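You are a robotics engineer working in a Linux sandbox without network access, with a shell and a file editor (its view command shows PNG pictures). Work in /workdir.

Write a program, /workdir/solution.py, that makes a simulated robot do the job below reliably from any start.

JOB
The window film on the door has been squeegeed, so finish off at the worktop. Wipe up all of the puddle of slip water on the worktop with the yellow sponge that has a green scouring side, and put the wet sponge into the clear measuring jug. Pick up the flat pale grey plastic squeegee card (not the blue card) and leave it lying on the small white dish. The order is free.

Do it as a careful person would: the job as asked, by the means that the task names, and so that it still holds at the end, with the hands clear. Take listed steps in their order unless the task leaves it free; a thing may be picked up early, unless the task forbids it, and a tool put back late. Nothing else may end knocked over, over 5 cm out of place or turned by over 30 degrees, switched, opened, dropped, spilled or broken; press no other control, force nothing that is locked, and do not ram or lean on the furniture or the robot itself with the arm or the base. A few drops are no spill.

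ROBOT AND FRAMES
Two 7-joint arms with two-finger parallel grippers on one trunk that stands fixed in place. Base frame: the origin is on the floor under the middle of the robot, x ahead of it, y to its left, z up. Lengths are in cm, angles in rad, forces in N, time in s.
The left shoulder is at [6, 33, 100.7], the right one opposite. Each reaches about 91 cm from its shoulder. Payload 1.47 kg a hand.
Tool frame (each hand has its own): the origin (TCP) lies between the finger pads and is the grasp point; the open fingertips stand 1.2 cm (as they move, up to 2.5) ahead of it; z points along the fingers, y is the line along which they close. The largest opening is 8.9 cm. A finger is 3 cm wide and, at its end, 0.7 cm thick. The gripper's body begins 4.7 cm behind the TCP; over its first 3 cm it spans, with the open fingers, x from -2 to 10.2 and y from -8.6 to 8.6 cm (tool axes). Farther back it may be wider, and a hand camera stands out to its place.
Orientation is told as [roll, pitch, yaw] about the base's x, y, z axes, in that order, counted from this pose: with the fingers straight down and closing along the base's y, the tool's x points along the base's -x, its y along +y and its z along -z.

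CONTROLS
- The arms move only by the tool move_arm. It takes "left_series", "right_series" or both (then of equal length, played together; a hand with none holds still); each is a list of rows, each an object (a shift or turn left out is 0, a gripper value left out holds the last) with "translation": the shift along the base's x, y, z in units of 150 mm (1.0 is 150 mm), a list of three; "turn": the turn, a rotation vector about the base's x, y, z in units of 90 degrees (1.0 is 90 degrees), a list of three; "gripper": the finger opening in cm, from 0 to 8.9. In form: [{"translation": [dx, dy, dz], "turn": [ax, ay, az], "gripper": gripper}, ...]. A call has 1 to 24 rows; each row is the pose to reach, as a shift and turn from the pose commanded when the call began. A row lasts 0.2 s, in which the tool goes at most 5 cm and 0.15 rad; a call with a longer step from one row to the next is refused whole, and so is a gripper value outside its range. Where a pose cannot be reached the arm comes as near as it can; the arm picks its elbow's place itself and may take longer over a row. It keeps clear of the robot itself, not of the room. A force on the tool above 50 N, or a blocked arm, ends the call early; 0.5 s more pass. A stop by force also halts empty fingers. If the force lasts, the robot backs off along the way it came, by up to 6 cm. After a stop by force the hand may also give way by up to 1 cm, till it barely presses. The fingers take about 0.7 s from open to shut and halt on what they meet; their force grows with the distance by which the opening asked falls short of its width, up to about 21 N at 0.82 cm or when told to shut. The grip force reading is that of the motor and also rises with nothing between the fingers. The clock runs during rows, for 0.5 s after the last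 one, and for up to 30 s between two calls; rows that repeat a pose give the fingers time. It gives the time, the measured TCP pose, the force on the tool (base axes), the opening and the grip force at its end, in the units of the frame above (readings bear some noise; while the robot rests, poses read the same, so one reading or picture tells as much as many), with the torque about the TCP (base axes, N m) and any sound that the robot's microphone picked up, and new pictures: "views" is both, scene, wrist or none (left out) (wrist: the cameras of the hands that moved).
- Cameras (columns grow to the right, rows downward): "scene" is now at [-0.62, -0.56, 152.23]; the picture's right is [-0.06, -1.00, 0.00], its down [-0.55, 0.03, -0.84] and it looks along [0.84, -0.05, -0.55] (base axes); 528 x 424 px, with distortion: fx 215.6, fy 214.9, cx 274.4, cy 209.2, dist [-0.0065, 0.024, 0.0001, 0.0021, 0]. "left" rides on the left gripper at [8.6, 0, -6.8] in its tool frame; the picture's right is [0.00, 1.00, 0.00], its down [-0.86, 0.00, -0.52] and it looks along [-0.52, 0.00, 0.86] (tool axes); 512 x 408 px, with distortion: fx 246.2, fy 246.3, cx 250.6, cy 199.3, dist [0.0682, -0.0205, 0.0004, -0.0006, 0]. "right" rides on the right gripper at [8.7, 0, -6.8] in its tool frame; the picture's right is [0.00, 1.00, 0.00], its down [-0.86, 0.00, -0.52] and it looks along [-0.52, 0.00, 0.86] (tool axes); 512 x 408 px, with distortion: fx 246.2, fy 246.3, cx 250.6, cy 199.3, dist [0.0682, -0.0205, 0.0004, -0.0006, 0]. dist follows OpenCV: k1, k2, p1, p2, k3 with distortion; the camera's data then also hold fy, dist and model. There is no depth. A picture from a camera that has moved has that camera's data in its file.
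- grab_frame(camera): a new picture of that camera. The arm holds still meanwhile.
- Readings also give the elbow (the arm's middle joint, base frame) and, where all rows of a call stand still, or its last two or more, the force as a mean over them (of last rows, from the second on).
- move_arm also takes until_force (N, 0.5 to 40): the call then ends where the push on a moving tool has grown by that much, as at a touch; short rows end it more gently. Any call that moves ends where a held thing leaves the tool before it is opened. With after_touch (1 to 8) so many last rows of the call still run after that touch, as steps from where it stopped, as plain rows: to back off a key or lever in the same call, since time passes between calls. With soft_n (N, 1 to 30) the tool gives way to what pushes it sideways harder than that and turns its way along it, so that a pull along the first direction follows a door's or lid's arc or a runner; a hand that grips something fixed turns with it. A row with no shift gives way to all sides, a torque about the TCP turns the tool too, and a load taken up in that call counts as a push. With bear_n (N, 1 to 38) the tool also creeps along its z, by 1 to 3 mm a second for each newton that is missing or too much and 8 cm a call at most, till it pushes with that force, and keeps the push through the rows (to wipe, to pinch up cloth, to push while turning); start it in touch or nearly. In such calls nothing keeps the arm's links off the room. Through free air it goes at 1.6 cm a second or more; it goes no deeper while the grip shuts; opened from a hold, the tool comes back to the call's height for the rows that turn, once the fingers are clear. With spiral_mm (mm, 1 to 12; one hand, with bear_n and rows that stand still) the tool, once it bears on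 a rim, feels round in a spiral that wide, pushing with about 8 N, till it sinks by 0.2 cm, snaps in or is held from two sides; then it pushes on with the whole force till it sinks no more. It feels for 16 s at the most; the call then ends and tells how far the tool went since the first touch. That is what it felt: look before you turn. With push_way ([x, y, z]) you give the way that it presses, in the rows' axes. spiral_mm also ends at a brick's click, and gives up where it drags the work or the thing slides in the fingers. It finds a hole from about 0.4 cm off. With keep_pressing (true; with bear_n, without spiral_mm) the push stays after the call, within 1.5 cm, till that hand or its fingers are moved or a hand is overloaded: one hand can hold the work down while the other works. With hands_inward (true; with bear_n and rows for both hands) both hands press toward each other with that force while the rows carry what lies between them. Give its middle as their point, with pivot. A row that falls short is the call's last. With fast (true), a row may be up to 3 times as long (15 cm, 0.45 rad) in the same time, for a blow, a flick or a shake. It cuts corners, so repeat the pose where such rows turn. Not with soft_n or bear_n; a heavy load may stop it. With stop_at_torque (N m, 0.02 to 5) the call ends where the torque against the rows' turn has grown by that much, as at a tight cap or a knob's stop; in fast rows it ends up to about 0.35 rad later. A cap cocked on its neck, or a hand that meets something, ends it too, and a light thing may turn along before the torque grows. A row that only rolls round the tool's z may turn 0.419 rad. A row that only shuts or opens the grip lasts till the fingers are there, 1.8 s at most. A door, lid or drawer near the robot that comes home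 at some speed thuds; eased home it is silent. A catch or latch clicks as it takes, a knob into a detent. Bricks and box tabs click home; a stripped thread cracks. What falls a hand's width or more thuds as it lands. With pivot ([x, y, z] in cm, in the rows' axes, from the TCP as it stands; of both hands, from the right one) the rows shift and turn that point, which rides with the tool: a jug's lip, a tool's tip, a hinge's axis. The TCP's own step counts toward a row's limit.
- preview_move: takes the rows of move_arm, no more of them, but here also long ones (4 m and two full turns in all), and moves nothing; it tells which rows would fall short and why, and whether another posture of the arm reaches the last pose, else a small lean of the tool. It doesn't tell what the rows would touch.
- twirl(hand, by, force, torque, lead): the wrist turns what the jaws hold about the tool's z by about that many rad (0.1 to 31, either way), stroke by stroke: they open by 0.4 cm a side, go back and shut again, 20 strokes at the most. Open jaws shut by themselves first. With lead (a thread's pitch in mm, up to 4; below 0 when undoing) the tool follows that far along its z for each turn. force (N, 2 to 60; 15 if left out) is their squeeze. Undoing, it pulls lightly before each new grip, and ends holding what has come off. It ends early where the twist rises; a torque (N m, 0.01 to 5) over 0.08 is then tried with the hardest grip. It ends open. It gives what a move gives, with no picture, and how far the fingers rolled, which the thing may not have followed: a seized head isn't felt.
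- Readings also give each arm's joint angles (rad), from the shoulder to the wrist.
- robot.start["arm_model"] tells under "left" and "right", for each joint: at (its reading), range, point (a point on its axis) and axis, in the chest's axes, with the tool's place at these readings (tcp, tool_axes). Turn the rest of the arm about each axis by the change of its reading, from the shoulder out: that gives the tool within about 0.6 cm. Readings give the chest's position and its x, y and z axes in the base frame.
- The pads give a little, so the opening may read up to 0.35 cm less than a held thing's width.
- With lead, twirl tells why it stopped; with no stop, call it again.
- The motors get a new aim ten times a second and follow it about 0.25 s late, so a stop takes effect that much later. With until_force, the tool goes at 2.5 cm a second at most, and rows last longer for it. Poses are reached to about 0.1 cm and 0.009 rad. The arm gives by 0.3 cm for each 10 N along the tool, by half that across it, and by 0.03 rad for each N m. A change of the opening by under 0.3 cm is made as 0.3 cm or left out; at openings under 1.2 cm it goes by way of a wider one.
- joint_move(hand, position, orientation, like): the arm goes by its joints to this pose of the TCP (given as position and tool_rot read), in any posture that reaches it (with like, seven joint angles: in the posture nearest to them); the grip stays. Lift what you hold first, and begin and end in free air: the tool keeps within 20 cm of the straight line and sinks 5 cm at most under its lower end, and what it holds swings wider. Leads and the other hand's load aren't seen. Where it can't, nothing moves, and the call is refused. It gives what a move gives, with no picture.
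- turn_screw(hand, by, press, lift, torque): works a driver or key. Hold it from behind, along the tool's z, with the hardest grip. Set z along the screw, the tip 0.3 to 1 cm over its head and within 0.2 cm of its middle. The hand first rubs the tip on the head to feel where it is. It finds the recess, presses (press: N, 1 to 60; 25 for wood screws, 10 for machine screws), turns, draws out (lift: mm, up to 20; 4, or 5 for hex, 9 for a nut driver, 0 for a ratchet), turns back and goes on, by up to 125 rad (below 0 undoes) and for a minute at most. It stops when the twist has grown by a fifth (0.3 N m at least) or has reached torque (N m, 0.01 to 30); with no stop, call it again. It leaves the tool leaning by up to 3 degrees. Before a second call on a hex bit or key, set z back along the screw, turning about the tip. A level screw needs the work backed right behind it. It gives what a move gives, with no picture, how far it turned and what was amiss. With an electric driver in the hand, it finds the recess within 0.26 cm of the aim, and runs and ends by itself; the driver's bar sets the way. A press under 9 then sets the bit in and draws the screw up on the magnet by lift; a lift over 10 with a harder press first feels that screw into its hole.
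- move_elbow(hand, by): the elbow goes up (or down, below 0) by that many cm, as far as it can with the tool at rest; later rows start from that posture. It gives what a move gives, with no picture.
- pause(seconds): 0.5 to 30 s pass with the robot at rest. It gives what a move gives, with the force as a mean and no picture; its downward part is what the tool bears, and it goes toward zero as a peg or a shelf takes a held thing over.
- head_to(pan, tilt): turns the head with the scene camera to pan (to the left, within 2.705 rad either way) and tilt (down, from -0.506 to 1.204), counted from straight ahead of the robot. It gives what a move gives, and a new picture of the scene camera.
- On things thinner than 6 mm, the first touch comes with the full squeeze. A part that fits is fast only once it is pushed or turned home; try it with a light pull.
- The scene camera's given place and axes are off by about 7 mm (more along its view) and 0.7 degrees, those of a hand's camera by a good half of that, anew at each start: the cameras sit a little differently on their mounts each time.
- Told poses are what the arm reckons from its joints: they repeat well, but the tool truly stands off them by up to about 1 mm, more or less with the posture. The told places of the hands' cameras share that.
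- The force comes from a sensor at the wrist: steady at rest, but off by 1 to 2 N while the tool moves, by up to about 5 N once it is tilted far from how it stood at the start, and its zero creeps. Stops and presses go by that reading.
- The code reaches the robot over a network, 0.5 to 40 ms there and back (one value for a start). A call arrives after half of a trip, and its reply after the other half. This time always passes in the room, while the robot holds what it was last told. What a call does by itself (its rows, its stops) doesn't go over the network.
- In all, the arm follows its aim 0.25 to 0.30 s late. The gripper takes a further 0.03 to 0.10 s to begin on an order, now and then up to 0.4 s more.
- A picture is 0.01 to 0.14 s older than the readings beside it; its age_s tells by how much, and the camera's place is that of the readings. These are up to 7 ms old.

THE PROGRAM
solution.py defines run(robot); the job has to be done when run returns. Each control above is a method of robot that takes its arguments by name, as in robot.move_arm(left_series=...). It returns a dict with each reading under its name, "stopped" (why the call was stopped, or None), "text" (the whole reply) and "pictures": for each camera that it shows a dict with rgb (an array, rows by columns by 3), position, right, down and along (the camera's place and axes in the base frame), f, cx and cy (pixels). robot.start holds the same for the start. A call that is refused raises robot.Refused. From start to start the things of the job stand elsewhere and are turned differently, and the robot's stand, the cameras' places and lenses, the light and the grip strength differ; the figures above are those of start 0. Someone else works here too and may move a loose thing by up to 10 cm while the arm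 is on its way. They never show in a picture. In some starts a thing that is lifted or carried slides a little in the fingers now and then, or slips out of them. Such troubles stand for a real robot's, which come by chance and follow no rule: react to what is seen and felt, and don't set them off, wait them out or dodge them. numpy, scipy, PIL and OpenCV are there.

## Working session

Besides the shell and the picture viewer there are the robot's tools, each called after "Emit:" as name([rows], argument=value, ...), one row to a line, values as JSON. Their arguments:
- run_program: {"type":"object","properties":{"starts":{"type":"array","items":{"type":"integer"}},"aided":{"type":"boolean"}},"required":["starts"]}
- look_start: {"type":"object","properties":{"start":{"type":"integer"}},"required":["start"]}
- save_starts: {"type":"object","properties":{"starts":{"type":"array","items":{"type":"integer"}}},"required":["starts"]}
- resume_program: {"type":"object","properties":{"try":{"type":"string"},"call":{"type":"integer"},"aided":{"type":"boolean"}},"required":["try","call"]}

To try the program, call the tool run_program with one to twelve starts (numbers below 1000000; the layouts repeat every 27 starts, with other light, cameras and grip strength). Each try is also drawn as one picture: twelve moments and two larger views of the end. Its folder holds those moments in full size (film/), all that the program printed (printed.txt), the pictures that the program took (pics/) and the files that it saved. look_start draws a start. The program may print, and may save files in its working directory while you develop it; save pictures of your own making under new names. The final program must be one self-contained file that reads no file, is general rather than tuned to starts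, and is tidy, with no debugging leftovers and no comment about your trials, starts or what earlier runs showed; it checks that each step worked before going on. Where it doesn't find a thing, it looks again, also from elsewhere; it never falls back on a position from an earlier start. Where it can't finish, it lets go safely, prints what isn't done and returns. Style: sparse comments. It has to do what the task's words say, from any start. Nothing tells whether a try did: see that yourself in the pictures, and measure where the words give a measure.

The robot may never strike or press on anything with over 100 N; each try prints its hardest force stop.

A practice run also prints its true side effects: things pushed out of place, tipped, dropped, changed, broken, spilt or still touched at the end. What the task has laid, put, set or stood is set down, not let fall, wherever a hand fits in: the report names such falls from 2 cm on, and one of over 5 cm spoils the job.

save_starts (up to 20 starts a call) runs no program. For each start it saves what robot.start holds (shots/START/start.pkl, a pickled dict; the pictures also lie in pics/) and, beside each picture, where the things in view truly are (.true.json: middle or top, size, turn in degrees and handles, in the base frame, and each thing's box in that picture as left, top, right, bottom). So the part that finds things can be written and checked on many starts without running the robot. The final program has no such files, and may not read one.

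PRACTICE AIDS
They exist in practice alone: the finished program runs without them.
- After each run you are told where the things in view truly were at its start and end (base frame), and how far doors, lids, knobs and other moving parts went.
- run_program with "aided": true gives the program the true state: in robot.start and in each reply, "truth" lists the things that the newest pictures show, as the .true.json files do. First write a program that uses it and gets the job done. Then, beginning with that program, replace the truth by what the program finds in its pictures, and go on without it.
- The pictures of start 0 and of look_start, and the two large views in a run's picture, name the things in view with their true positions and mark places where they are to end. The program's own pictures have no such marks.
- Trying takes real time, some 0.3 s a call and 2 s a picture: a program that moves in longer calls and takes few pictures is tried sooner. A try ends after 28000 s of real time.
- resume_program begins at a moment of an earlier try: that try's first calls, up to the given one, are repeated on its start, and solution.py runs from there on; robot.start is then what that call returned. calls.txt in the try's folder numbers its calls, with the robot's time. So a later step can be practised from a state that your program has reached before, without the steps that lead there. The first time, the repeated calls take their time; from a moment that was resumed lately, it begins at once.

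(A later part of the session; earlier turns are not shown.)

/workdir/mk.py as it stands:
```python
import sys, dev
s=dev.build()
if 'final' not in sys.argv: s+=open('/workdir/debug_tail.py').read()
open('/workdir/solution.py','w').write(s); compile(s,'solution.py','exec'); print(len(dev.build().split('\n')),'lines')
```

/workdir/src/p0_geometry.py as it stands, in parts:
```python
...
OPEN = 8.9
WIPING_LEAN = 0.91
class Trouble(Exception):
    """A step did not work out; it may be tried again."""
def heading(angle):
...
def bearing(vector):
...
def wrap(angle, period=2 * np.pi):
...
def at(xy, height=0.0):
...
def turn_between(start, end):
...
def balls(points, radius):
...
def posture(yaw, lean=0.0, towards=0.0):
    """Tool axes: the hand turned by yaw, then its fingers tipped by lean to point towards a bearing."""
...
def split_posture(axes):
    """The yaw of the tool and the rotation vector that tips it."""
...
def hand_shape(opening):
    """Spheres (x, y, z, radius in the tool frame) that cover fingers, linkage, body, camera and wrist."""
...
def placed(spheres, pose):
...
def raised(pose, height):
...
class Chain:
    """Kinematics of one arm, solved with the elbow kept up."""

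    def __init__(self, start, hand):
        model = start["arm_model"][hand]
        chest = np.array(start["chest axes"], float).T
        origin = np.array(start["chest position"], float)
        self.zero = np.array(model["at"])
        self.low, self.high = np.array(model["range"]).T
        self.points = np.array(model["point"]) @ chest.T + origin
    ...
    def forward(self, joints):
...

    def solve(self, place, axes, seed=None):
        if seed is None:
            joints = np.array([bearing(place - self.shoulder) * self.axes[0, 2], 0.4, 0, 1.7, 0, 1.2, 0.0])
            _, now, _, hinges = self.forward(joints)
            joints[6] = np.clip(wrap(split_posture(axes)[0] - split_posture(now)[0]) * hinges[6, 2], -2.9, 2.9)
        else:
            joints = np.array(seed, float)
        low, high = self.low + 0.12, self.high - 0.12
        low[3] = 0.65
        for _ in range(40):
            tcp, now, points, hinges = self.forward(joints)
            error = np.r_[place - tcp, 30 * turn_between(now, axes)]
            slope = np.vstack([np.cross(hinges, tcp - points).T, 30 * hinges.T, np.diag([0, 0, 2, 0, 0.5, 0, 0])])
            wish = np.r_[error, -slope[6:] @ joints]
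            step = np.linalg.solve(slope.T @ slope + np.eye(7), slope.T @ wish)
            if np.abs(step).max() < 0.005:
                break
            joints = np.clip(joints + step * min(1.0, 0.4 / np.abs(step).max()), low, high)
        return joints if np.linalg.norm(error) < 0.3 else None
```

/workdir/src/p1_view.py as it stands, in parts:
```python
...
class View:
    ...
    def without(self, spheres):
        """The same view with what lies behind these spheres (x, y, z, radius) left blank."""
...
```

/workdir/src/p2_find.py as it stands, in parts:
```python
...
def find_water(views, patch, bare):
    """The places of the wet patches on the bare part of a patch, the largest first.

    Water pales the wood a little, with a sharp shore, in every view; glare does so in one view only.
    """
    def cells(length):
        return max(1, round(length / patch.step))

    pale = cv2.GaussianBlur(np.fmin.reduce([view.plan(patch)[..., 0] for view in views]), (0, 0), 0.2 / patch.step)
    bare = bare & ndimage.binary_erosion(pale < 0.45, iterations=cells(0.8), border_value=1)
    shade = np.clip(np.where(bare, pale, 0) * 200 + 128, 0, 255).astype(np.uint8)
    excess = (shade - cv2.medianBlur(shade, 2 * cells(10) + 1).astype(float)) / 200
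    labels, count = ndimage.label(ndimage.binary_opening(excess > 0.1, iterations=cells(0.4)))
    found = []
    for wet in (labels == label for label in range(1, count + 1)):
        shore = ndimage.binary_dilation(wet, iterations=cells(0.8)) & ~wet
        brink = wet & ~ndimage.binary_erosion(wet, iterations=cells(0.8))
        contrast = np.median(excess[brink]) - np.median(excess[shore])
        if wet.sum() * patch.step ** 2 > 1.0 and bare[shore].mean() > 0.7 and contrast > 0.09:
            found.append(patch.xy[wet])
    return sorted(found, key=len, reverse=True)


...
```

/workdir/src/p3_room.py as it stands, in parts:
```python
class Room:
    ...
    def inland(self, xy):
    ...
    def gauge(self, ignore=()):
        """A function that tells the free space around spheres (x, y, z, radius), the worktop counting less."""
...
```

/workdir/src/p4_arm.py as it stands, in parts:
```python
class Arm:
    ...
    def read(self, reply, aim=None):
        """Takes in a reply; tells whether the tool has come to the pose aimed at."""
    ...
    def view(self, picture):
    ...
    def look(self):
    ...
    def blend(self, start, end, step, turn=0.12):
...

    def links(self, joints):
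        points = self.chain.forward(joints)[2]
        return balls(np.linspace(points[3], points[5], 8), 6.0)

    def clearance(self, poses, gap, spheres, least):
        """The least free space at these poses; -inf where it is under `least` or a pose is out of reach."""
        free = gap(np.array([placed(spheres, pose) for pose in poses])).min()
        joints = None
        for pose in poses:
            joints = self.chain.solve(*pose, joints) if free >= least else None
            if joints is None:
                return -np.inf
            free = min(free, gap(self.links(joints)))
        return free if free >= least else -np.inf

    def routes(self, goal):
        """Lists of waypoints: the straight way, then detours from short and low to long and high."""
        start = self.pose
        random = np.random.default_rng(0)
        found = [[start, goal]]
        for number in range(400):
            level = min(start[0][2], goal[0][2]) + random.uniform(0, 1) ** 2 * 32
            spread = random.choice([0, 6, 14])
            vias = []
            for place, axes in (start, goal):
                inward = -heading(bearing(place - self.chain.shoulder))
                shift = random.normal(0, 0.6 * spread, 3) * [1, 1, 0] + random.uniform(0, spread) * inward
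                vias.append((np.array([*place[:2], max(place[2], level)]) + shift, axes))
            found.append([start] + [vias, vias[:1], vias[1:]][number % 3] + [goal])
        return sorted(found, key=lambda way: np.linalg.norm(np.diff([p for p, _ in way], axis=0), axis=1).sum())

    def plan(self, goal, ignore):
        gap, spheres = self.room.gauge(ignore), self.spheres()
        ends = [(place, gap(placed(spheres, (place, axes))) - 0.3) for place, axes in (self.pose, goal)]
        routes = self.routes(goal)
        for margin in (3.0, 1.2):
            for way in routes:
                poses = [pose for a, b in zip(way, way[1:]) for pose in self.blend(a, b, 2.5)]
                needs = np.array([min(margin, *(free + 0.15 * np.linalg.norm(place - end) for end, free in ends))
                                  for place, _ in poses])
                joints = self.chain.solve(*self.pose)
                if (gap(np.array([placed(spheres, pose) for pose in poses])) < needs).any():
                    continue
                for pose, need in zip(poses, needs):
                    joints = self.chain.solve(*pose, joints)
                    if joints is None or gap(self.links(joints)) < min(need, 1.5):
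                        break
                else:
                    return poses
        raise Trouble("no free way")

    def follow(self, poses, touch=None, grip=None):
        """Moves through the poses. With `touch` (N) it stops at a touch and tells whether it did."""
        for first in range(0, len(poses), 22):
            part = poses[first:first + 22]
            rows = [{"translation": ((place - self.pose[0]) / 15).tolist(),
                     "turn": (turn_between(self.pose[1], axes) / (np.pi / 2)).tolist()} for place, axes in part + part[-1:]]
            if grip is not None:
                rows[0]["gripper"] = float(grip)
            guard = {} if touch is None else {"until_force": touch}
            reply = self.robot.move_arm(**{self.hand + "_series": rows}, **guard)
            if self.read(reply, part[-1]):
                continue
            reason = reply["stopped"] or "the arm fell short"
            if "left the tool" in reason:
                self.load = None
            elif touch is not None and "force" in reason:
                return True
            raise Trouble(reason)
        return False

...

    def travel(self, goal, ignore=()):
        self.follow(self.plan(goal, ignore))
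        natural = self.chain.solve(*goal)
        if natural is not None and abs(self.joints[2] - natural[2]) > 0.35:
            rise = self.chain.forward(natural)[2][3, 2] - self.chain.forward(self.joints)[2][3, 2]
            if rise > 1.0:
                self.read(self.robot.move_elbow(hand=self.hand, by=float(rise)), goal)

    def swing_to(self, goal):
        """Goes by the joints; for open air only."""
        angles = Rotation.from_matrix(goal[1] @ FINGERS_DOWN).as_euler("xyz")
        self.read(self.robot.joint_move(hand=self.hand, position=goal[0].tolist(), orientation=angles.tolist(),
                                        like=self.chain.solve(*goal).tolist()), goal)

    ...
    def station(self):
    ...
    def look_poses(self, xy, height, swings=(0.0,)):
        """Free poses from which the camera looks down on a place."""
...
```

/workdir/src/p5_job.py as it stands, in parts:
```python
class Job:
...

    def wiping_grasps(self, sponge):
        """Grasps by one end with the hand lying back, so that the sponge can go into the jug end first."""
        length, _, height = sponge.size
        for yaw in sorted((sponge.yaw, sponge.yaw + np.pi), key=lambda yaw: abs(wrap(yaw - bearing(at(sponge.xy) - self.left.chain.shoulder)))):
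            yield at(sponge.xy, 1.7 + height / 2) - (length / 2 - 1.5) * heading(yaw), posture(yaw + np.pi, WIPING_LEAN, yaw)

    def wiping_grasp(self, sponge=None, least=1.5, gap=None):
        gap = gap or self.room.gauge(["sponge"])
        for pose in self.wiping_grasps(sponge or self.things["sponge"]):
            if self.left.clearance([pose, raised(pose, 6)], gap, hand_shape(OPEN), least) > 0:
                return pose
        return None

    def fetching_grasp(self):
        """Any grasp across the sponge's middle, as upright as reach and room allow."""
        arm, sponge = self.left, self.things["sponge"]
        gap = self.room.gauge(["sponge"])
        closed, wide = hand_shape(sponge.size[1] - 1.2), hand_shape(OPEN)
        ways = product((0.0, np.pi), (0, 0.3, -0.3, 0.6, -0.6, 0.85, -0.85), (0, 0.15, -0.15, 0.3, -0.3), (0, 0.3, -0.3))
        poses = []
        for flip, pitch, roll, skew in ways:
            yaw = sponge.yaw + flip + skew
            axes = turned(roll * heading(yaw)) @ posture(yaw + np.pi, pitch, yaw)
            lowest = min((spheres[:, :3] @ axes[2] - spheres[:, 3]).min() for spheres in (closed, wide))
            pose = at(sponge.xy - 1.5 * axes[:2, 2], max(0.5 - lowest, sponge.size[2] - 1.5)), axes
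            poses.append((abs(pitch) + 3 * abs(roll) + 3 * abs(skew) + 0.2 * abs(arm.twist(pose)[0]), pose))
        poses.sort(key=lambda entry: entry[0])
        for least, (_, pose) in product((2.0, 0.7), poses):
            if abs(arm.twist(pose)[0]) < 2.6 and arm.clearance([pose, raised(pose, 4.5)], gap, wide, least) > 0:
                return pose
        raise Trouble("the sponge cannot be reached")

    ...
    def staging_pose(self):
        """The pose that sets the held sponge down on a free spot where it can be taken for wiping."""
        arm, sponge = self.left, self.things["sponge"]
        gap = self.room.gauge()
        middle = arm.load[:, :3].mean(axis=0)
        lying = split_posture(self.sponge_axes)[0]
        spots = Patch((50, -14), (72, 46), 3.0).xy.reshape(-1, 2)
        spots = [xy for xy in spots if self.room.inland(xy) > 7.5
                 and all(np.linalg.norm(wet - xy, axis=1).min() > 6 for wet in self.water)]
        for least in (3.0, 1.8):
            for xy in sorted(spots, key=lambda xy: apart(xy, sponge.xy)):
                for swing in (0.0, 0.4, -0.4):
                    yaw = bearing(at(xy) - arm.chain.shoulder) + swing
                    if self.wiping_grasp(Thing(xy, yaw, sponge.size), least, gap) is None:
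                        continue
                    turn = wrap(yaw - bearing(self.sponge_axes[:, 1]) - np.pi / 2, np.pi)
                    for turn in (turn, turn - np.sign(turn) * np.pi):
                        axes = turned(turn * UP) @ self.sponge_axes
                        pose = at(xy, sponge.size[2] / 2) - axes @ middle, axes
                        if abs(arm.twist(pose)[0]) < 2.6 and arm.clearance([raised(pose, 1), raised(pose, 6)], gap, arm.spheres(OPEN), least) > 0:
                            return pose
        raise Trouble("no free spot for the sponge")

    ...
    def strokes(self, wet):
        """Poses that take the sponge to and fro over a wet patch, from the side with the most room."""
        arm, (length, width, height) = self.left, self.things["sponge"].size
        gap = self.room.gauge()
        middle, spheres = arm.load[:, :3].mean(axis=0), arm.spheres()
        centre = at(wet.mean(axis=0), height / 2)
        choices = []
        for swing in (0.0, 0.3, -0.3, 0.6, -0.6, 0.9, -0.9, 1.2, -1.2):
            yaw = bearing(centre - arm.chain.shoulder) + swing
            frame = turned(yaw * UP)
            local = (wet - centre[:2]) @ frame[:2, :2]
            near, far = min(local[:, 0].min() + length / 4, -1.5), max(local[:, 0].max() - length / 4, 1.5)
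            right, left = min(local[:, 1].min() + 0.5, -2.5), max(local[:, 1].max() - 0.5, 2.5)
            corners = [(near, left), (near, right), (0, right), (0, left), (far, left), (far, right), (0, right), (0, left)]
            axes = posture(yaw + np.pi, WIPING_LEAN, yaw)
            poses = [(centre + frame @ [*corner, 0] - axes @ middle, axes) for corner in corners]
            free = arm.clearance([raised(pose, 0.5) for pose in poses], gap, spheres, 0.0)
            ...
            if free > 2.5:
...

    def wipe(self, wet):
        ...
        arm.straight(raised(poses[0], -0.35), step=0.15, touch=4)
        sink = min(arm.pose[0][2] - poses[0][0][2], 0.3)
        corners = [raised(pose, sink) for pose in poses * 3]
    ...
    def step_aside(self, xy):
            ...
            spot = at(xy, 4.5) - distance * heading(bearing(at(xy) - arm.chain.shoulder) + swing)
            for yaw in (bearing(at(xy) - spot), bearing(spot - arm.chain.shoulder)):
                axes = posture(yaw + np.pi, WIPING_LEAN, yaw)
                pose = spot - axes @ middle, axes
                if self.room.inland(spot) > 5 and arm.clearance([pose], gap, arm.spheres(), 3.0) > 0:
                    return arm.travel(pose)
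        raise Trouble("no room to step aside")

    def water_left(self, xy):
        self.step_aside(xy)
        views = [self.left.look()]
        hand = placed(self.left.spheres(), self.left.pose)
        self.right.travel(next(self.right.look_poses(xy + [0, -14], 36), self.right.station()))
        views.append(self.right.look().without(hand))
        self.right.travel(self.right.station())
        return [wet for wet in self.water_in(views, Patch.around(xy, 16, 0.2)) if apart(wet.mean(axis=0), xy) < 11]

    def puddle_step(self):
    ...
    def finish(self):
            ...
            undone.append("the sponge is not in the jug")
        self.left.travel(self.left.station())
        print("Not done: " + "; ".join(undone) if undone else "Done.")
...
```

```bash
cd /workdir && python3 - <<'E'
s=open('src/p0_geometry.py').read()
a=s.index('    def solve(self')
s=s[:a]+'''    def solve(self, place, axes):
        """The joint angles for a pose with the elbow up, or None."""
        joints = np.array([bearing(place - self.shoulder) * self.axes[0, 2], 0.4, 0, 1.7, 0, 1.2, 0.0])
        _, now, _, hinges = self.forward(joints)
        joints[6] = np.clip(wrap(split_posture(axes)[0] - split_posture(now)[0]) * hinges[6, 2], -2.9, 2.9)
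        return self.track(joints, place, axes, pull=np.array([0, 0, 2, 0, 0.5, 0, 0]), spare=0.15)

    def track(self, joints, place, axes, pull=np.zeros(7), spare=0.05):
        """The nearest joint angles for a pose, which is how the arm follows a path; None if there are none."""
        low, high = self.low + spare, self.high - spare
        low[3] = 0.45 + spare * 4 / 3
        for _ in range(40):
            tcp, now, points, hinges = self.forward(joints)
            error = np.r_[place - tcp, 30 * turn_between(now, axes)]
            slope = np.vstack([np.cross(hinges, tcp - points).T, 30 * hinges.T, np.diag(pull)])
            step = np.linalg.solve(slope.T @ slope + np.eye(7), slope.T @ np.r_[error, -pull * joints])
            if np.abs(step).max() < 0.005:
                break
            joints = np.clip(joints + step * min(1.0, 0.4 / np.abs(step).max()), low, high)
        return joints if np.linalg.norm(error) < 0.3 else None

    def sway(self, joints):
        """How far the elbow stands out of the upright plane through shoulder and wrist."""
        elbow, wrist = self.forward(joints)[2][[3, 5]] - self.shoulder
        return abs(elbow @ heading(bearing(wrist) + np.pi / 2))

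    def forearm(self, joints):
        points = self.forward(joints)[2]
        return balls(np.linspace(points[3], points[5], 8), 6.0)
'''
s=s.replace('"""Kinematics of one arm, solved with the elbow kept up."""','"""Kinematics of one arm."""')
open('src/p0_geometry.py','w').write(s)

s=open('src/p4_arm.py').read()
a=s.index('    def links(self'); b=s.index('    def routes(')
s=s[:a]+'''    def clearance(self, poses, gap, spheres, least):
        """The least free space at these poses; -inf where it is under `least` or a pose is out of reach."""
        free = gap(np.array([placed(spheres, pose) for pose in poses])).min()
        for pose in poses:
            joints = self.chain.solve(*pose) if free >= least else None
            if joints is None:
                return -np.inf
            free = min(free, gap(self.chain.forearm(joints)))
        return free if free >= least else -np.inf

'''+s[b:]
a=s.index('    def plan(self'); b=s.index('    def follow(')
s=s[:a]+'''    def plan(self, goal):
        """Poses along a free way to the goal; near its ends it may be as tight as they are."""
        gap, spheres = self.room.gauge(), self.spheres()
        ends = [(pose[0], gap(placed(spheres, pose)) - 0.3) for pose in (self.pose, goal)]
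        routes = self.routes(goal)
        for margin, sway in ((3.0, 13.0), (2.0, 18.0), (1.0, 30.0)):
            sway = max(sway, self.chain.sway(self.joints) + 2)
            chances = 40
            for way in routes:
                poses = [pose for a, b in zip(way, way[1:]) for pose in self.blend(a, b, 2.5)]
                needs = np.array([min(margin, *(free + 0.15 * np.linalg.norm(place - end) for end, free in ends))
                                  for place, _ in poses])
                if (gap(np.array([placed(spheres, pose) for pose in poses])) < needs).any():
                    continue
                joints = self.joints
                for pose, need in zip(poses, needs):
                    joints = self.chain.track(joints, *pose)
                    if joints is None or gap(self.chain.forearm(joints)) < min(need, 1.5) or self.chain.sway(joints) > sway:
                        break
                else:
                    return poses
                chances -= 1
                if chances == 0 and margin > 1:
                    break
        raise Trouble("no free way")

'''+s[b:]
a=s.index('    def travel(self'); b=s.index('    def swing_to(')
s=s[:a]+'''    def travel(self, goal):
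        self.follow(self.plan(goal))
        natural = self.chain.solve(*goal)
        if natural is not None and self.chain.sway(self.joints) > 7:
            rise = self.chain.forward(natural)[2][3, 2] - self.chain.forward(self.joints)[2][3, 2]
            if rise > 0.5:
                self.read(self.robot.move_elbow(hand=self.hand, by=float(rise)), goal)

    def retire(self):
        self.travel(self.station())
        if abs(self.joints[2]) > 0.8 and self.load is None:
            self.swing_to(self.station())

'''+s[b:]
open('src/p4_arm.py','w').write(s)

s=open('src/p5_job.py').read()
a=s.index('    def wiping_grasps('); b=s.index('    def fetching_grasp(')
s=s[:a]+'''    def wiping_grasp(self, sponge=None, least=1.5, gap=None):
        """A grasp by the near end with the hand lying back, so that the sponge can go into the jug end first."""
        arm, sponge = self.left, sponge or self.things["sponge"]
        outward = bearing(at(sponge.xy) - arm.chain.shoulder)
        swing = wrap(sponge.yaw - outward, np.pi)
        yaw = outward + swing
        length, _, height = sponge.size
        pose = at(sponge.xy, 1.7 + height / 2) - (length / 2 - 1.5) * heading(yaw), posture(yaw + np.pi, WIPING_LEAN, yaw)
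        gap = gap or self.room.gauge(["sponge"])
        return pose if abs(swing) < 0.45 and arm.clearance([pose, raised(pose, 5)], gap, hand_shape(OPEN), least) > 0 else None

'''+s[b:]
s=s.replace("for swing in (0.0, 0.4, -0.4):","for swing in (0.0, 0.3, -0.3):")
s=s.replace("(0.0, 0.3, -0.3, 0.6, -0.6, 0.9, -0.9, 1.2, -1.2)","(0.0, 0.2, -0.2, 0.4, -0.4, 0.6, -0.6)")
s=s.replace('''            for yaw in (bearing(at(xy) - spot), bearing(spot - arm.chain.shoulder)):
                axes = posture(yaw + np.pi, WIPING_LEAN, yaw)
                pose = spot - axes @ middle, axes
                if self.room.inland(spot) > 5 and arm.clearance([pose], gap, arm.spheres(), 3.0) > 0:
                    return arm.travel(pose)
''','''            yaw = bearing(spot - arm.chain.shoulder)
            axes = posture(yaw + np.pi, WIPING_LEAN, yaw)
            pose = spot - axes @ middle, axes
            if self.room.inland(spot) > 5 and arm.clearance([pose], gap, arm.spheres(), 3.0) > 0:
                return arm.travel(pose)
''')
s=s.replace('''        views = [self.left.look()]
        hand = placed(self.left.spheres(), self.left.pose)
        self.right.travel(next(self.right.look_poses(xy + [0, -14], 36), self.right.station()))
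        views.append(self.right.look().without(hand))
        self.right.travel(self.right.station())
''','''        hand = placed(self.left.spheres(), self.left.pose)
        views = [self.left.look(), self.right.look().without(hand)]
        self.right.travel(next(self.right.look_poses(xy + [10, -16], 30), self.right.station()))
        views.append(self.right.look().without(hand))
        self.right.retire()
''')
s=s.replace("sink = min(arm.pose[0][2] - poses[0][0][2], 0.3)","sink = np.clip(arm.pose[0][2] - poses[0][0][2] - 0.2, -0.45, 0.3)")
s=s.replace("self.right.travel(self.right.station())\n        if not","self.right.retire()\n        if not").replace("self.left.travel(self.left.station())","self.left.retire()")
open('src/p5_job.py','w').write(s)
s=open('src/p2_find.py').read()
s=s.replace('''    pale = cv2.GaussianBlur(np.fmin.reduce([view.plan(patch)[..., 0] for view in views]), (0, 0), 0.2 / patch.step)
''','''    plans = np.array([view.plan(patch)[..., 0] for view in views])
    pale = cv2.GaussianBlur(np.fmin.reduce(plans), (0, 0), 0.2 / patch.step)
    bare = bare & (np.isfinite(plans).sum(axis=0) > 1)
''')
open('src/p2_find.py','w').write(s)
E
python3 mk.py
cat > rep.sh <<'E'
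#!/bin/bash
# usage: rep.sh NNN  -> brief report of a batch
for d in runs/$1_start*; do
  echo "== $d: $(tail -1 $d/printed.txt | cut -c1-100) | $(tail -1 $d/dbg.txt | cut -c1-12) fetch=$(grep -c 'staging_pose' $d/dbg.txt) wipes=$(grep -c '] wipe ' $d/dbg.txt) elbow=$(grep -c move_elbow $d/dbg.txt) maxJ3=$(grep -o 'q \[.*\]' $d/dbg.txt | awk -F', ' '{v=$3<0?-$3:$3; if(v>m)m=v}END{print m}')"
  grep -E "RAISED|heard|Traceback|Error" $d/dbg.txt | awk '{k=$1 $2; if(k!=p)print; p=k}' | sed -E 's/ q \[[^]]*\]//' | cut -c1-${2:-190} | head -${3:-6}
done
E
chmod +x rep.sh
```

```text
1048 lines
```

Emit:
run_program(starts=[54,55,56,58,59,60,61,62,63], aided=true)

```text
start 54: the program ran to its end; ended at 210 s after 100 calls; force stops 0; side effects: none; picture: runs/014_start54/film.png
truly, at the start (base frame, cm): sponge middle [77.9, 16.7, 92.6]; measuring jug middle [72.5, 47.3, 98.2], turned 169.0 degrees; plastic card middle [54.4, -33.2, 91.3], turned 51.0 degrees; key dish middle [70.9, -42.8, 92.2], turned -99.0 degrees
truly, at the end (base frame, cm): sponge middle [73.2, 47.2, 96.1]; measuring jug middle [72.5, 47.3, 98.2], turned 169.0 degrees; plastic card middle [71.2, -42.9, 93.7], turned 52.0 degrees; key dish middle [70.9, -42.8, 92.2], turned -99.0 degrees; sprayer trigger middle [85.5, 38.6, 111.5], turned to -0.0 degrees (shut 0.0, open 22.0); spray head middle [88.1, 39.6, 104.2], turned 20.0 degrees
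truly, parts that move: sprayer trigger turns from 0 (shut) to 22 (open) degrees: -0 at the start, -0 to -0 on the way, -0 at the end; tool drawer slides from 0 (shut) to 420 (open) mm: 0 at the start, 0 to 0 on the way, 0 at the end; tape drawer slides from 0 (shut) to 420 (open) mm: 0 at the start, 0 to 0 on the way, 0 at the end
trouble: could not line up with the dish
trouble: stopped in row 14 (right hand): the held thing left the tool; the commanded pose is now the measured one
Done.

start 55: the program ran to its end; ended at 266 s after 139 calls; force stops 0; side effects: card is still touched; sponge was laid on the spill, not wiped over it; picture: runs/014_start55/film.png
truly, at the start (base frame, cm): sponge middle [73.9, 13.2, 92.6]; measuring jug middle [67.3, 34.2, 98.2], turned 29.0 degrees; plastic card middle [69.2, -25.1, 91.3], turned 164.0 degrees; key dish middle [61.4, -42.0, 92.2], turned -23.0 degrees; rear ceiling lamp dimmer middle [46.9, 83.9, 115.2], turned to 189.0 degrees (shut 0.0, open 270.0); shelf lamp dimmer middle [50.4, 83.9, 115.2], turned to 0.0 degrees (shut 0.0, open 270.0); right wall lamp dimmer middle [54.0, 83.9, 121.4], turned to 194.4 degrees (shut 0.0, open 270.0); porch lamp dimmer middle [54.0, 83.9, 115.2], turned to 0.0 degrees (shut 0.0, open 270.0)
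truly, at the end (base frame, cm): sponge middle [73.9, 13.2, 92.6]; measuring jug middle [67.3, 34.2, 98.2], turned 29.0 degrees; plastic card middle [22.5, -27.5, 116.4], turned 112.0 degrees; key dish middle [61.4, -42.0, 92.2], turned -23.0 degrees; sprayer trigger middle [83.5, 43.6, 111.5], turned to -0.0 degrees (shut 0.0, open 22.0); spray head middle [86.1, 44.6, 104.2], turned 20.0 degrees
truly, parts that move: rear ceiling lamp dimmer turns from 0 (shut) to 270 (open) degrees: 189 at the start, 189 to 189 on the way, 189 at the end; shelf lamp dimmer turns from 0 (shut) to 270 (open) degrees: 0 at the start, 0 to 0 on the way, 0 at the end; right wall lamp dimmer turns from 0 (shut) to 270 (open) degrees: 194.4 at the start, 194.4 to 194.4 on the way, 194.4 at the end; porch lamp dimmer turns from 0 (shut) to 270 (open) degrees: 0 at the start, 0 to 0 on the way, 0 at the end; sprayer trigger turns from 0 (shut) to 22 (open) degrees: -0 at the start, -0 to -0 on the way, -0 at the end; tool drawer slides from 0 (shut) to 420 (open) mm: 0 at the start, 0 to 0 on the way, 0 at the end; tape drawer slides from 0 (shut) to 420 (open) mm: 0 at the start, 0 to 0 on the way, 0 at the end
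trouble: could not line up with the dish
trouble: could not line up with the dish
trouble: could not line up with the dish
trouble: could not line up with the dish
trouble: no free way
trouble: no free way
trouble: no free way
trouble: no free way
trouble: no free way
CRASH    ~~~~~~~~~~~^^^^^^^^^^^^^^^^
  File "solution.py", line 601, in travel
    self.follow(self.plan(goal))
                ~~~~~~~~~^^^^^^
  File "solution.py", line 1070, in g
    r = f(*a, **k)
  File "solution.py", line 575, in plan
    raise Trouble("no free way")
<run_path>.Trouble: no free way

start 56: the program ran to its end; ended at 170 s after 77 calls; force stops 0; side effects: none; picture: runs/014_start56/film.png
truly, at the start (base frame, cm): sponge middle [64.5, 15.9, 92.6]; measuring jug middle [68.3, 40.5, 98.2], turned 156.0 degrees; plastic card middle [60.4, -17.6, 91.3], turned -177.0 degrees; key dish middle [63.0, -37.3, 92.2], turned -101.0 degrees
truly, at the end (base frame, cm): sponge middle [69.2, 40.1, 96.1]; measuring jug middle [68.3, 40.5, 98.2], turned 156.0 degrees; plastic card middle [62.9, -37.7, 93.7], turned -177.0 degrees; key dish middle [63.0, -37.3, 92.2], turned -101.0 degrees
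truly, parts that move: tool drawer slides from 0 (shut) to 420 (open) mm: 0 at the start, 0 to 0 on the way, 0 at the end; tape drawer slides from 0 (shut) to 420 (open) mm: 0 at the start, 0 to 0 on the way, 0 at the end; sprayer trigger turns from 0 (shut) to 22 (open) degrees: -0 at the start, -0 to -0 on the way, -0 at the end
Done.

start 58: the program ran to its end; ended at 164 s after 74 calls; force stops 0; side effects: none; picture: runs/014_start58/film.png
truly, at the start (base frame, cm): sponge middle [68.4, 15.8, 92.6]; measuring jug middle [71.6, 46.1, 98.2], turned -17.0 degrees; plastic card middle [57.2, -17.7, 91.3], turned 126.0 degrees; key dish middle [72.0, -43.4, 92.2], turned -79.0 degrees
truly, at the end (base frame, cm): sponge middle [70.0, 46.6, 96.1]; measuring jug middle [71.4, 46.1, 98.2], turned -19.0 degrees; plastic card middle [72.0, -43.7, 93.7], turned 121.0 degrees; key dish middle [72.0, -43.4, 92.2], turned -79.0 degrees
truly, parts that move: tool drawer slides from 0 (shut) to 420 (open) mm: 0 at the start, 0 to 0 on the way, 0 at the end; tape drawer slides from 0 (shut) to 420 (open) mm: 0 at the start, 0 to 0 on the way, 0 at the end; sprayer trigger turns from 0 (shut) to 22 (open) degrees: -0 at the start, -0 to -0 on the way, -0 at the end
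trouble: stopped in row 5 (right hand): the held thing left the tool; the commanded pose is now the measured one
Done.

start 59: the program ran to its end; ended at 135 s after 57 calls; force stops 0; side effects: none; picture: runs/014_start59/film.png
truly, at the start (base frame, cm): sponge middle [55.6, 9.8, 92.6]; measuring jug middle [59.6, 33.3, 98.2], turned -76.0 degrees; plastic card middle [57.9, -36.7, 91.3], turned -120.0 degrees; key dish middle [69.3, -54.0, 92.2], turned -164.0 degrees
truly, at the end (base frame, cm): sponge middle [58.5, 35.1, 96.1]; measuring jug middle [59.6, 33.3, 98.2], turned -76.0 degrees; plastic card middle [69.9, -54.5, 93.7], turned -123.0 degrees; key dish middle [69.3, -54.0, 92.2], turned -164.0 degrees; sprayer trigger middle [86.5, 38.6, 111.5], turned to -0.0 degrees (shut 0.0, open 22.0); spray head middle [89.1, 39.6, 104.2], turned 20.0 degrees
truly, parts that move: sprayer trigger turns from 0 (shut) to 22 (open) degrees: -0 at the start, -0 to -0 on the way, -0 at the end; tool drawer slides from 0 (shut) to 420 (open) mm: 0 at the start, 0 to 0 on the way, 0 at the end; tape drawer slides from 0 (shut) to 420 (open) mm: 0 at the start, 0 to 0 on the way, 0 at the end
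trouble: stopped in row 11 (right hand): the held thing left the tool; the commanded pose is now the measured one
Done.

start 60: the program ran to its end; ended at 488 s after 250 calls; force stops 0; side effects: sponge is still touched; picture: runs/014_start60/film.png
truly, at the start (base frame, cm): sponge middle [69.6, 9.4, 92.6]; measuring jug middle [81.3, 46.7, 98.2], turned -104.0 degrees; plastic card middle [60.6, -36.9, 91.3], turned 171.0 degrees; key dish middle [68.5, -23.0, 92.2], turned -45.0 degrees
truly, at the end (base frame, cm): sponge middle [53.2, 28.2, 126.1]; measuring jug middle [81.3, 46.7, 98.2], turned -104.0 degrees; plastic card middle [68.4, -23.4, 93.7], turned 171.0 degrees; key dish middle [68.5, -23.0, 92.2], turned -45.0 degrees
truly, parts that move: tool drawer slides from 0 (shut) to 420 (open) mm: 0 at the start, 0 to 0 on the way, 0 at the end; tape drawer slides from 0 (shut) to 420 (open) mm: 0 at the start, 0 to 0 on the way, 0 at the end; sprayer trigger turns from 0 (shut) to 22 (open) degrees: -0 at the start, -0 to -0 on the way, -0 at the end; glass cleaner trigger turns from 0 (shut) to 20 (open) degrees: -0 at the start, -0 to -0 on the way, -0 at the end
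trouble: the jug is not to be seen
trouble: the jug is not to be seen
trouble: the jug is not to be seen
trouble: the jug is not to be seen
trouble: the jug is not to be seen
trouble: the jug is not to be seen
trouble: the jug is not to be seen
trouble: the jug is not to be seen
trouble: the jug is not to be seen
Not done: the sponge is not in the jug

start 61: the program ran to its end; ended at 161 s after 74 calls; force stops 0; side effects: none; picture: runs/014_start61/film.png
truly, at the start (base frame, cm): sponge middle [56.8, 24.1, 92.6]; measuring jug middle [62.9, 47.2, 98.2], turned -143.0 degrees; plastic card middle [65.4, -17.2, 91.3], turned -108.0 degrees; key dish middle [64.7, -30.3, 92.2], turned -91.0 degrees
truly, at the end (base frame, cm): sponge middle [63.5, 48.4, 96.1]; measuring jug middle [62.9, 47.3, 98.2], turned -142.0 degrees; plastic card middle [65.1, -30.5, 93.7], turned -108.0 degrees; key dish middle [64.7, -30.3, 92.2], turned -91.0 degrees
truly, parts that move: tool drawer slides from 0 (shut) to 420 (open) mm: 0 at the start, 0 to 0 on the way, 0 at the end; tape drawer slides from 0 (shut) to 420 (open) mm: 0 at the start, 0 to 0 on the way, 0 at the end; sprayer trigger turns from 0 (shut) to 22 (open) degrees: -0 at the start, -0 to -0 on the way, -0 at the end; right wall lamp dimmer turns from 0 (shut) to 270 (open) degrees: 194.4 at the start, 194.4 to 194.4 on the way, 194.4 at the end; porch lamp dimmer turns from 0 (shut) to 270 (open) degrees: 0 at the start, 0 to 0 on the way, 0 at the end; shelf lamp dimmer turns from 0 (shut) to 270 (open) degrees: 0 at the start, 0 to 0 on the way, 0 at the end
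Done.

start 62: the program ran to its end; ended at 164 s after 74 calls; force stops 0; side effects: none; picture: runs/014_start62/film.png
truly, at the start (base frame, cm): sponge middle [78.2, 29.2, 92.6]; measuring jug middle [59.7, 39.5, 98.2], turned 46.0 degrees; plastic card middle [54.7, -19.0, 91.3], turned 127.0 degrees; key dish middle [63.5, -45.5, 92.2], turned 60.0 degrees
truly, at the end (base frame, cm): sponge middle [58.0, 38.5, 96.1]; measuring jug middle [59.7, 39.5, 98.2], turned 46.0 degrees; plastic card middle [63.1, -45.8, 93.7], turned 127.0 degrees; key dish middle [63.5, -45.5, 92.2], turned 60.0 degrees; sprayer trigger middle [88.5, 43.6, 111.5], turned to -0.0 degrees (shut 0.0, open 22.0)
truly, parts that move: sprayer trigger turns from 0 (shut) to 22 (open) degrees: -0 at the start, -0 to -0 on the way, -0 at the end; tool drawer slides from 0 (shut) to 420 (open) mm: 0 at the start, 0 to 0 on the way, 0 at the end; tape drawer slides from 0 (shut) to 420 (open) mm: 0 at the start, 0 to 0 on the way, 0 at the end
Done.

start 63: the program ran to its end; ended at 169 s after 76 calls; force stops 0; side effects: none; picture: runs/014_start63/film.png
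truly, at the start (base frame, cm): sponge middle [52.5, 2.5, 92.6]; measuring jug middle [65.6, 18.5, 98.2], turned -103.0 degrees; plastic card middle [68.4, -15.9, 91.3], turned 139.0 degrees; key dish middle [66.0, -30.4, 92.2], turned 66.0 degrees
truly, at the end (base frame, cm): sponge middle [65.6, 20.4, 96.1]; measuring jug middle [65.6, 18.5, 98.2], turned -103.0 degrees; plastic card middle [65.6, -30.9, 93.7], turned 138.0 degrees; key dish middle [66.0, -30.4, 92.2], turned 66.0 degrees; sprayer trigger middle [78.6, 43.6, 111.5], turned to -0.0 degrees (shut 0.0, open 22.0); spray head middle [81.2, 44.6, 104.2], turned 20.0 degrees
truly, parts that move: sprayer trigger turns from 0 (shut) to 22 (open) degrees: -0 at the start, -0 to -0 on the way, -0 at the end; tool drawer slides from 0 (shut) to 420 (open) mm: 0 at the start, 0 to 0 on the way, 0 at the end; tape drawer slides from 0 (shut) to 420 (open) mm: 0 at the start, 0 to 0 on the way, 0 at the end
Done.
```

```bash
cd /workdir && cat > lg.sh <<'E'
#!/bin/bash
# lg.sh run from to : compact log between call numbers
awk -v a=$2 -v b=$3 '{n=substr($0,2,3)+0; if(n>=a&&n<=b)print}' runs/$1/dbg.txt | sed -E 's/ q \[[^]]*\]//; s/\([0-9.]+s\)$//; s/measuring //; s/plastic //; s/key //; s/ +/ /g; s/stopped in row/row/; s/\((left|right) hand\)//; s/the force on the tool changed.*/touch/; s/^\[ ?([0-9]+) [0-9.]+\]/\1/; s/move_arm //; s/grab_frame/pic/' | grep -v -E "${4:- plan \[}" | cut -c1-170
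E
chmod +x lg.sh; ./rep.sh 014 150 2; ./lg.sh 014_start55 14 26; echo; ./lg.sh 014_start58 13 24; echo; ./lg.sh 014_start59 13 20
```

```text
== runs/014_start54: Done. | [100  210.3] fetch=1 wipes=1 elbow=3 maxJ3=0.9
[ 35   63.0] lay_card RAISED Trouble('could not line up with the dish')
[ 45   81.5] lay_card RAISED Trouble('stopped in row 14 (right hand): the held thing left the tool; the commanded pose is now the measured one')
== runs/014_start55:  |  fetch=0 wipes=0 elbow=20 maxJ3=0.7
[ 35   63.1] lay_card RAISED Trouble('could not line up with the dish')
[ 68  121.0] lay_card RAISED Trouble('could not line up with the dish')
== runs/014_start56: Done. | [ 77  169.7] fetch=1 wipes=1 elbow=2 maxJ3=2.9
== runs/014_start58: Done. | [ 74  163.7] fetch=0 wipes=1 elbow=0 maxJ3=0.8
[ 15   29.5] lay_card RAISED Trouble('stopped in row 5 (right hand): the held thing left the tool; the commanded pose is now the measured one')
== runs/014_start59: Done. | [ 57  135.2] fetch=0 wipes=1 elbow=1 maxJ3=1.5
[ 15   31.0] lay_card RAISED Trouble('stopped in row 11 (right hand): the held thing left the tool; the commanded pose is now the measured one')
[ 16   32.1] recover Arm RAISED Trouble('the arm fell short')
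== runs/014_start60: Not done: the sponge is not in the jug | [250  488.5] fetch=0 wipes=1 elbow=19 maxJ3=1.8
[ 73  161.9] drop_in_jug RAISED Trouble('the jug is not to be seen')
[ 95  202.0] drop_in_jug RAISED Trouble('the jug is not to be seen')
== runs/014_start61: Done. | [ 74  161.0] fetch=1 wipes=1 elbow=1 maxJ3=0.7
== runs/014_start62: Done. | [ 74  163.8] fetch=1 wipes=1 elbow=1 maxJ3=0.6
== runs/014_start63: Done. | [ 76  168.5] fetch=1 wipes=1 elbow=3 maxJ3=1.3
14 right 7 [69.0, -26.1, 96.79] F [0.1, -0.2, 0.1] o 0.82 28.6 
14 take_card -> None 
14 dish_pose -> [ 61.2 -42.8 96.2] yaw164 lean0>74 
15 right 10 [61.2, -42.88, 98.72] F [0.3, 0.0, -0.1] o 0.82 27.8 
16 pic right sponge[73.9, 13.2, 92.6] jug[67.3, 34.2, 98.2] card[61.3, -42.1, 96.2] dish[61.4, -42.0, 92.2]
16 dish 0.25 -> Thing([ 45.5 -45.6], 0, h2.3, s0.59) 
16 dish_pose -> [ 45.2 -46.6 96.2] yaw164 lean0>74 
17 right 10 [45.19, -46.6, 98.74] F [0.3, -0.2, 0.1] o 0.82 28.0 
18 pic right sponge[73.9, 13.2, 92.6] jug[67.3, 34.2, 98.2] card[45.3, -45.9, 96.2] dish[61.4, -42.0, 92.2]
18 dish 0.25 -> Thing([ 31.4 -48.9], 0, h2.3, s0.59) 
18 dish_pose -> [ 31.1 -49.9 96.2] yaw164 lean0>74 
19 right 9 [31.06, -49.91, 98.68] F [0.3, 0.2, -0.1] o 0.82 28.0 
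20 pic right sponge[73.9, 13.2, 92.6] jug[67.3, 34.2, 98.2] card[31.2, -49.2, 96.1] dish[61.4, -42.0, 92.2]
20 dish 0.25 -> Thing([ 3.4 -76.9], 0, h2.3, s0.00) 
21 right 14 [10.56, -35.88, 118.51] F [-0.2, 0.0, -0.1] o 0.82 27.6 
22 pic right sponge[73.9, 13.2, 92.6] jug[67.3, 34.2, 98.2] card[12.1, -36.0, 116.3] dish[61.4, -42.0, 92.2]
22 dish 0.85 -> Thing([ 42.2 -27.9], 0, h2.3, s0.24) 
23 right 7 [6.82, -49.91, 118.5] F [0.1, 0.0, -0.2] o 0.82 28.1 
24 move_elbow right 0 [6.86, -49.96, 118.49] F [-0.1, -0.1, -0.2] o 0.82 27.7 
25 pic right sponge[73.9, 13.2, 92.6] jug[67.3, 34.2, 98.2] card[8.2, -49.2, 116.3] dish[61.4, -42.0, 92.2]
25 dish 0.85 -> Thing([ 34. -80.], 0, h2.3, s0.00) 
26 right 13 [21.61, -26.5, 118.49] F [-0.5, -0.4, -0.3] o 0.82 27.6 

13 right 3 [56.42, -18.27, 93.88] F [0.6, 0.1, 2.4] o 0.81 25.4 
14 right 7 [56.37, -18.3, 96.82] F [0.1, -0.5, -0.1] o 0.81 25.6 
14 take_card -> None 
14 dish_pose -> [ 71.5 -44. 96.2] yaw126 lean0>90 
15 right 14 [61.93, -27.68, 98.51] F [-0.1, 0.0, 0.1] o 0.0 20.6 row 5 : the held thing left the tool; the commanded 
15 lay_card RAISED Trouble('row 5 : the held thing left the tool; the commanded pose is now the measured one')
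16 right 4 [61.93, -27.69, 102.53] F [0.3, -0.2, -0.2] o 0.0 19.8 
17 right 3 [61.93, -27.7, 102.53] F [0.2, -0.2, -0.1] o 8.88 0.0 
17 recover -> None 
18 right 13 [48.11, -20.36, 118.49] F [-0.1, -0.3, 0.2] o 8.88 0.1 
19 pic right sponge[68.4, 15.8, 92.6] jug[71.6, 46.1, 98.2] card[61.5, -24.4, 91.3] dish[72.0, -43.4, 92.2]
19 card 0.85 -> Thing([ 61.5 -24.4], 122, h0.3, s0.94) 
19 dish 0.85 -> Thing([ 72.3 -43.5], 0, h2.3, s0.99) 
19 card_is_on_dish -> False 
19 card_grasp -> [ 60.6 -24.9 93.8] yaw122 lean0>90 
20 right 14 [60.67, -24.99, 98.16] F [0.1, -0.3, 0.2] o 8.88 0.0 
21 pic right sponge[68.4, 15.8, 92.6] jug[71.6, 46.1, 98.2] card[61.5, -24.4, 91.3] dish[72.0, -43.4, 92.2]
21 card 0.7 -> Thing([ 61.4 -24.4], 122, h0.3, s0.95) 
21 card_grasp -> [ 60.5 -24.9 93.8] yaw122 lean0>90 
22 right 2 [60.59, -24.9, 98.22] F [0.3, -0.2, 0.1] o 8.88 0.1 
23 right 5 [60.55, -24.91, 96.74] F [0.0, -0.1, 0.5] o 3.36 0.1 
24 right 5 [60.56, -24.91, 94.92] F [-0.2, -0.2, 0.2] o 3.36 0.1 

13 right 3 [58.69, -37.23, 93.9] F [-0.8, -0.3, 2.9] o 0.79 27.8 
14 right 7 [58.62, -37.23, 96.77] F [-0.4, -0.1, -0.3] o 0.79 27.9 
14 take_card -> None 
14 dish_pose -> [ 70.1 -54.6 96.2] yaw-120 lean0>-30 
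15 right 11 [70.05, -54.6, 98.69] F [-0.1, -0.1, 0.2] o 0.0 22.7 row 11 : the held thing left the tool; the commanded
15 lay_card RAISED Trouble('row 11 : the held thing left the tool; the commanded pose is now the measured one')
16 right 4 [69.97, -54.58, 101.28] F [0.1, -0.4, -0.1] o 0.0 22.6 right hand out of reach, approached as far as the arm can: row 3 (row 3: the arm is stretched; short by 
16 recover Arm RAISED Trouble('the arm fell short')
17 right 15 [48.43, -36.05, 118.55] F [0.1, -0.3, -0.3] o 0.0 22.9 
18 pic right sponge[55.6, 9.8, 92.6] jug[59.6, 33.3, 98.2] card[69.9, -54.5, 93.7] dish[69.3, -54.0, 92.2]
18 card 0.85 -> Thing([ 69.7 -54.5], 237, h2.7, s0.77) 
18 dish 0.85 -> Thing([ 69.1 -54.1], 0, h2.3, s0.78) 
18 card_is_on_dish -> True 
19 right 7 [49.95, -28.47, 129.03] F [0.4, 0.3, -0.6] o 0.0 22.5 
20 left 6 [50.13, 34.37, 118.49] F [-0.1, 0.1, 0.1] o 8.88 0.0 
```

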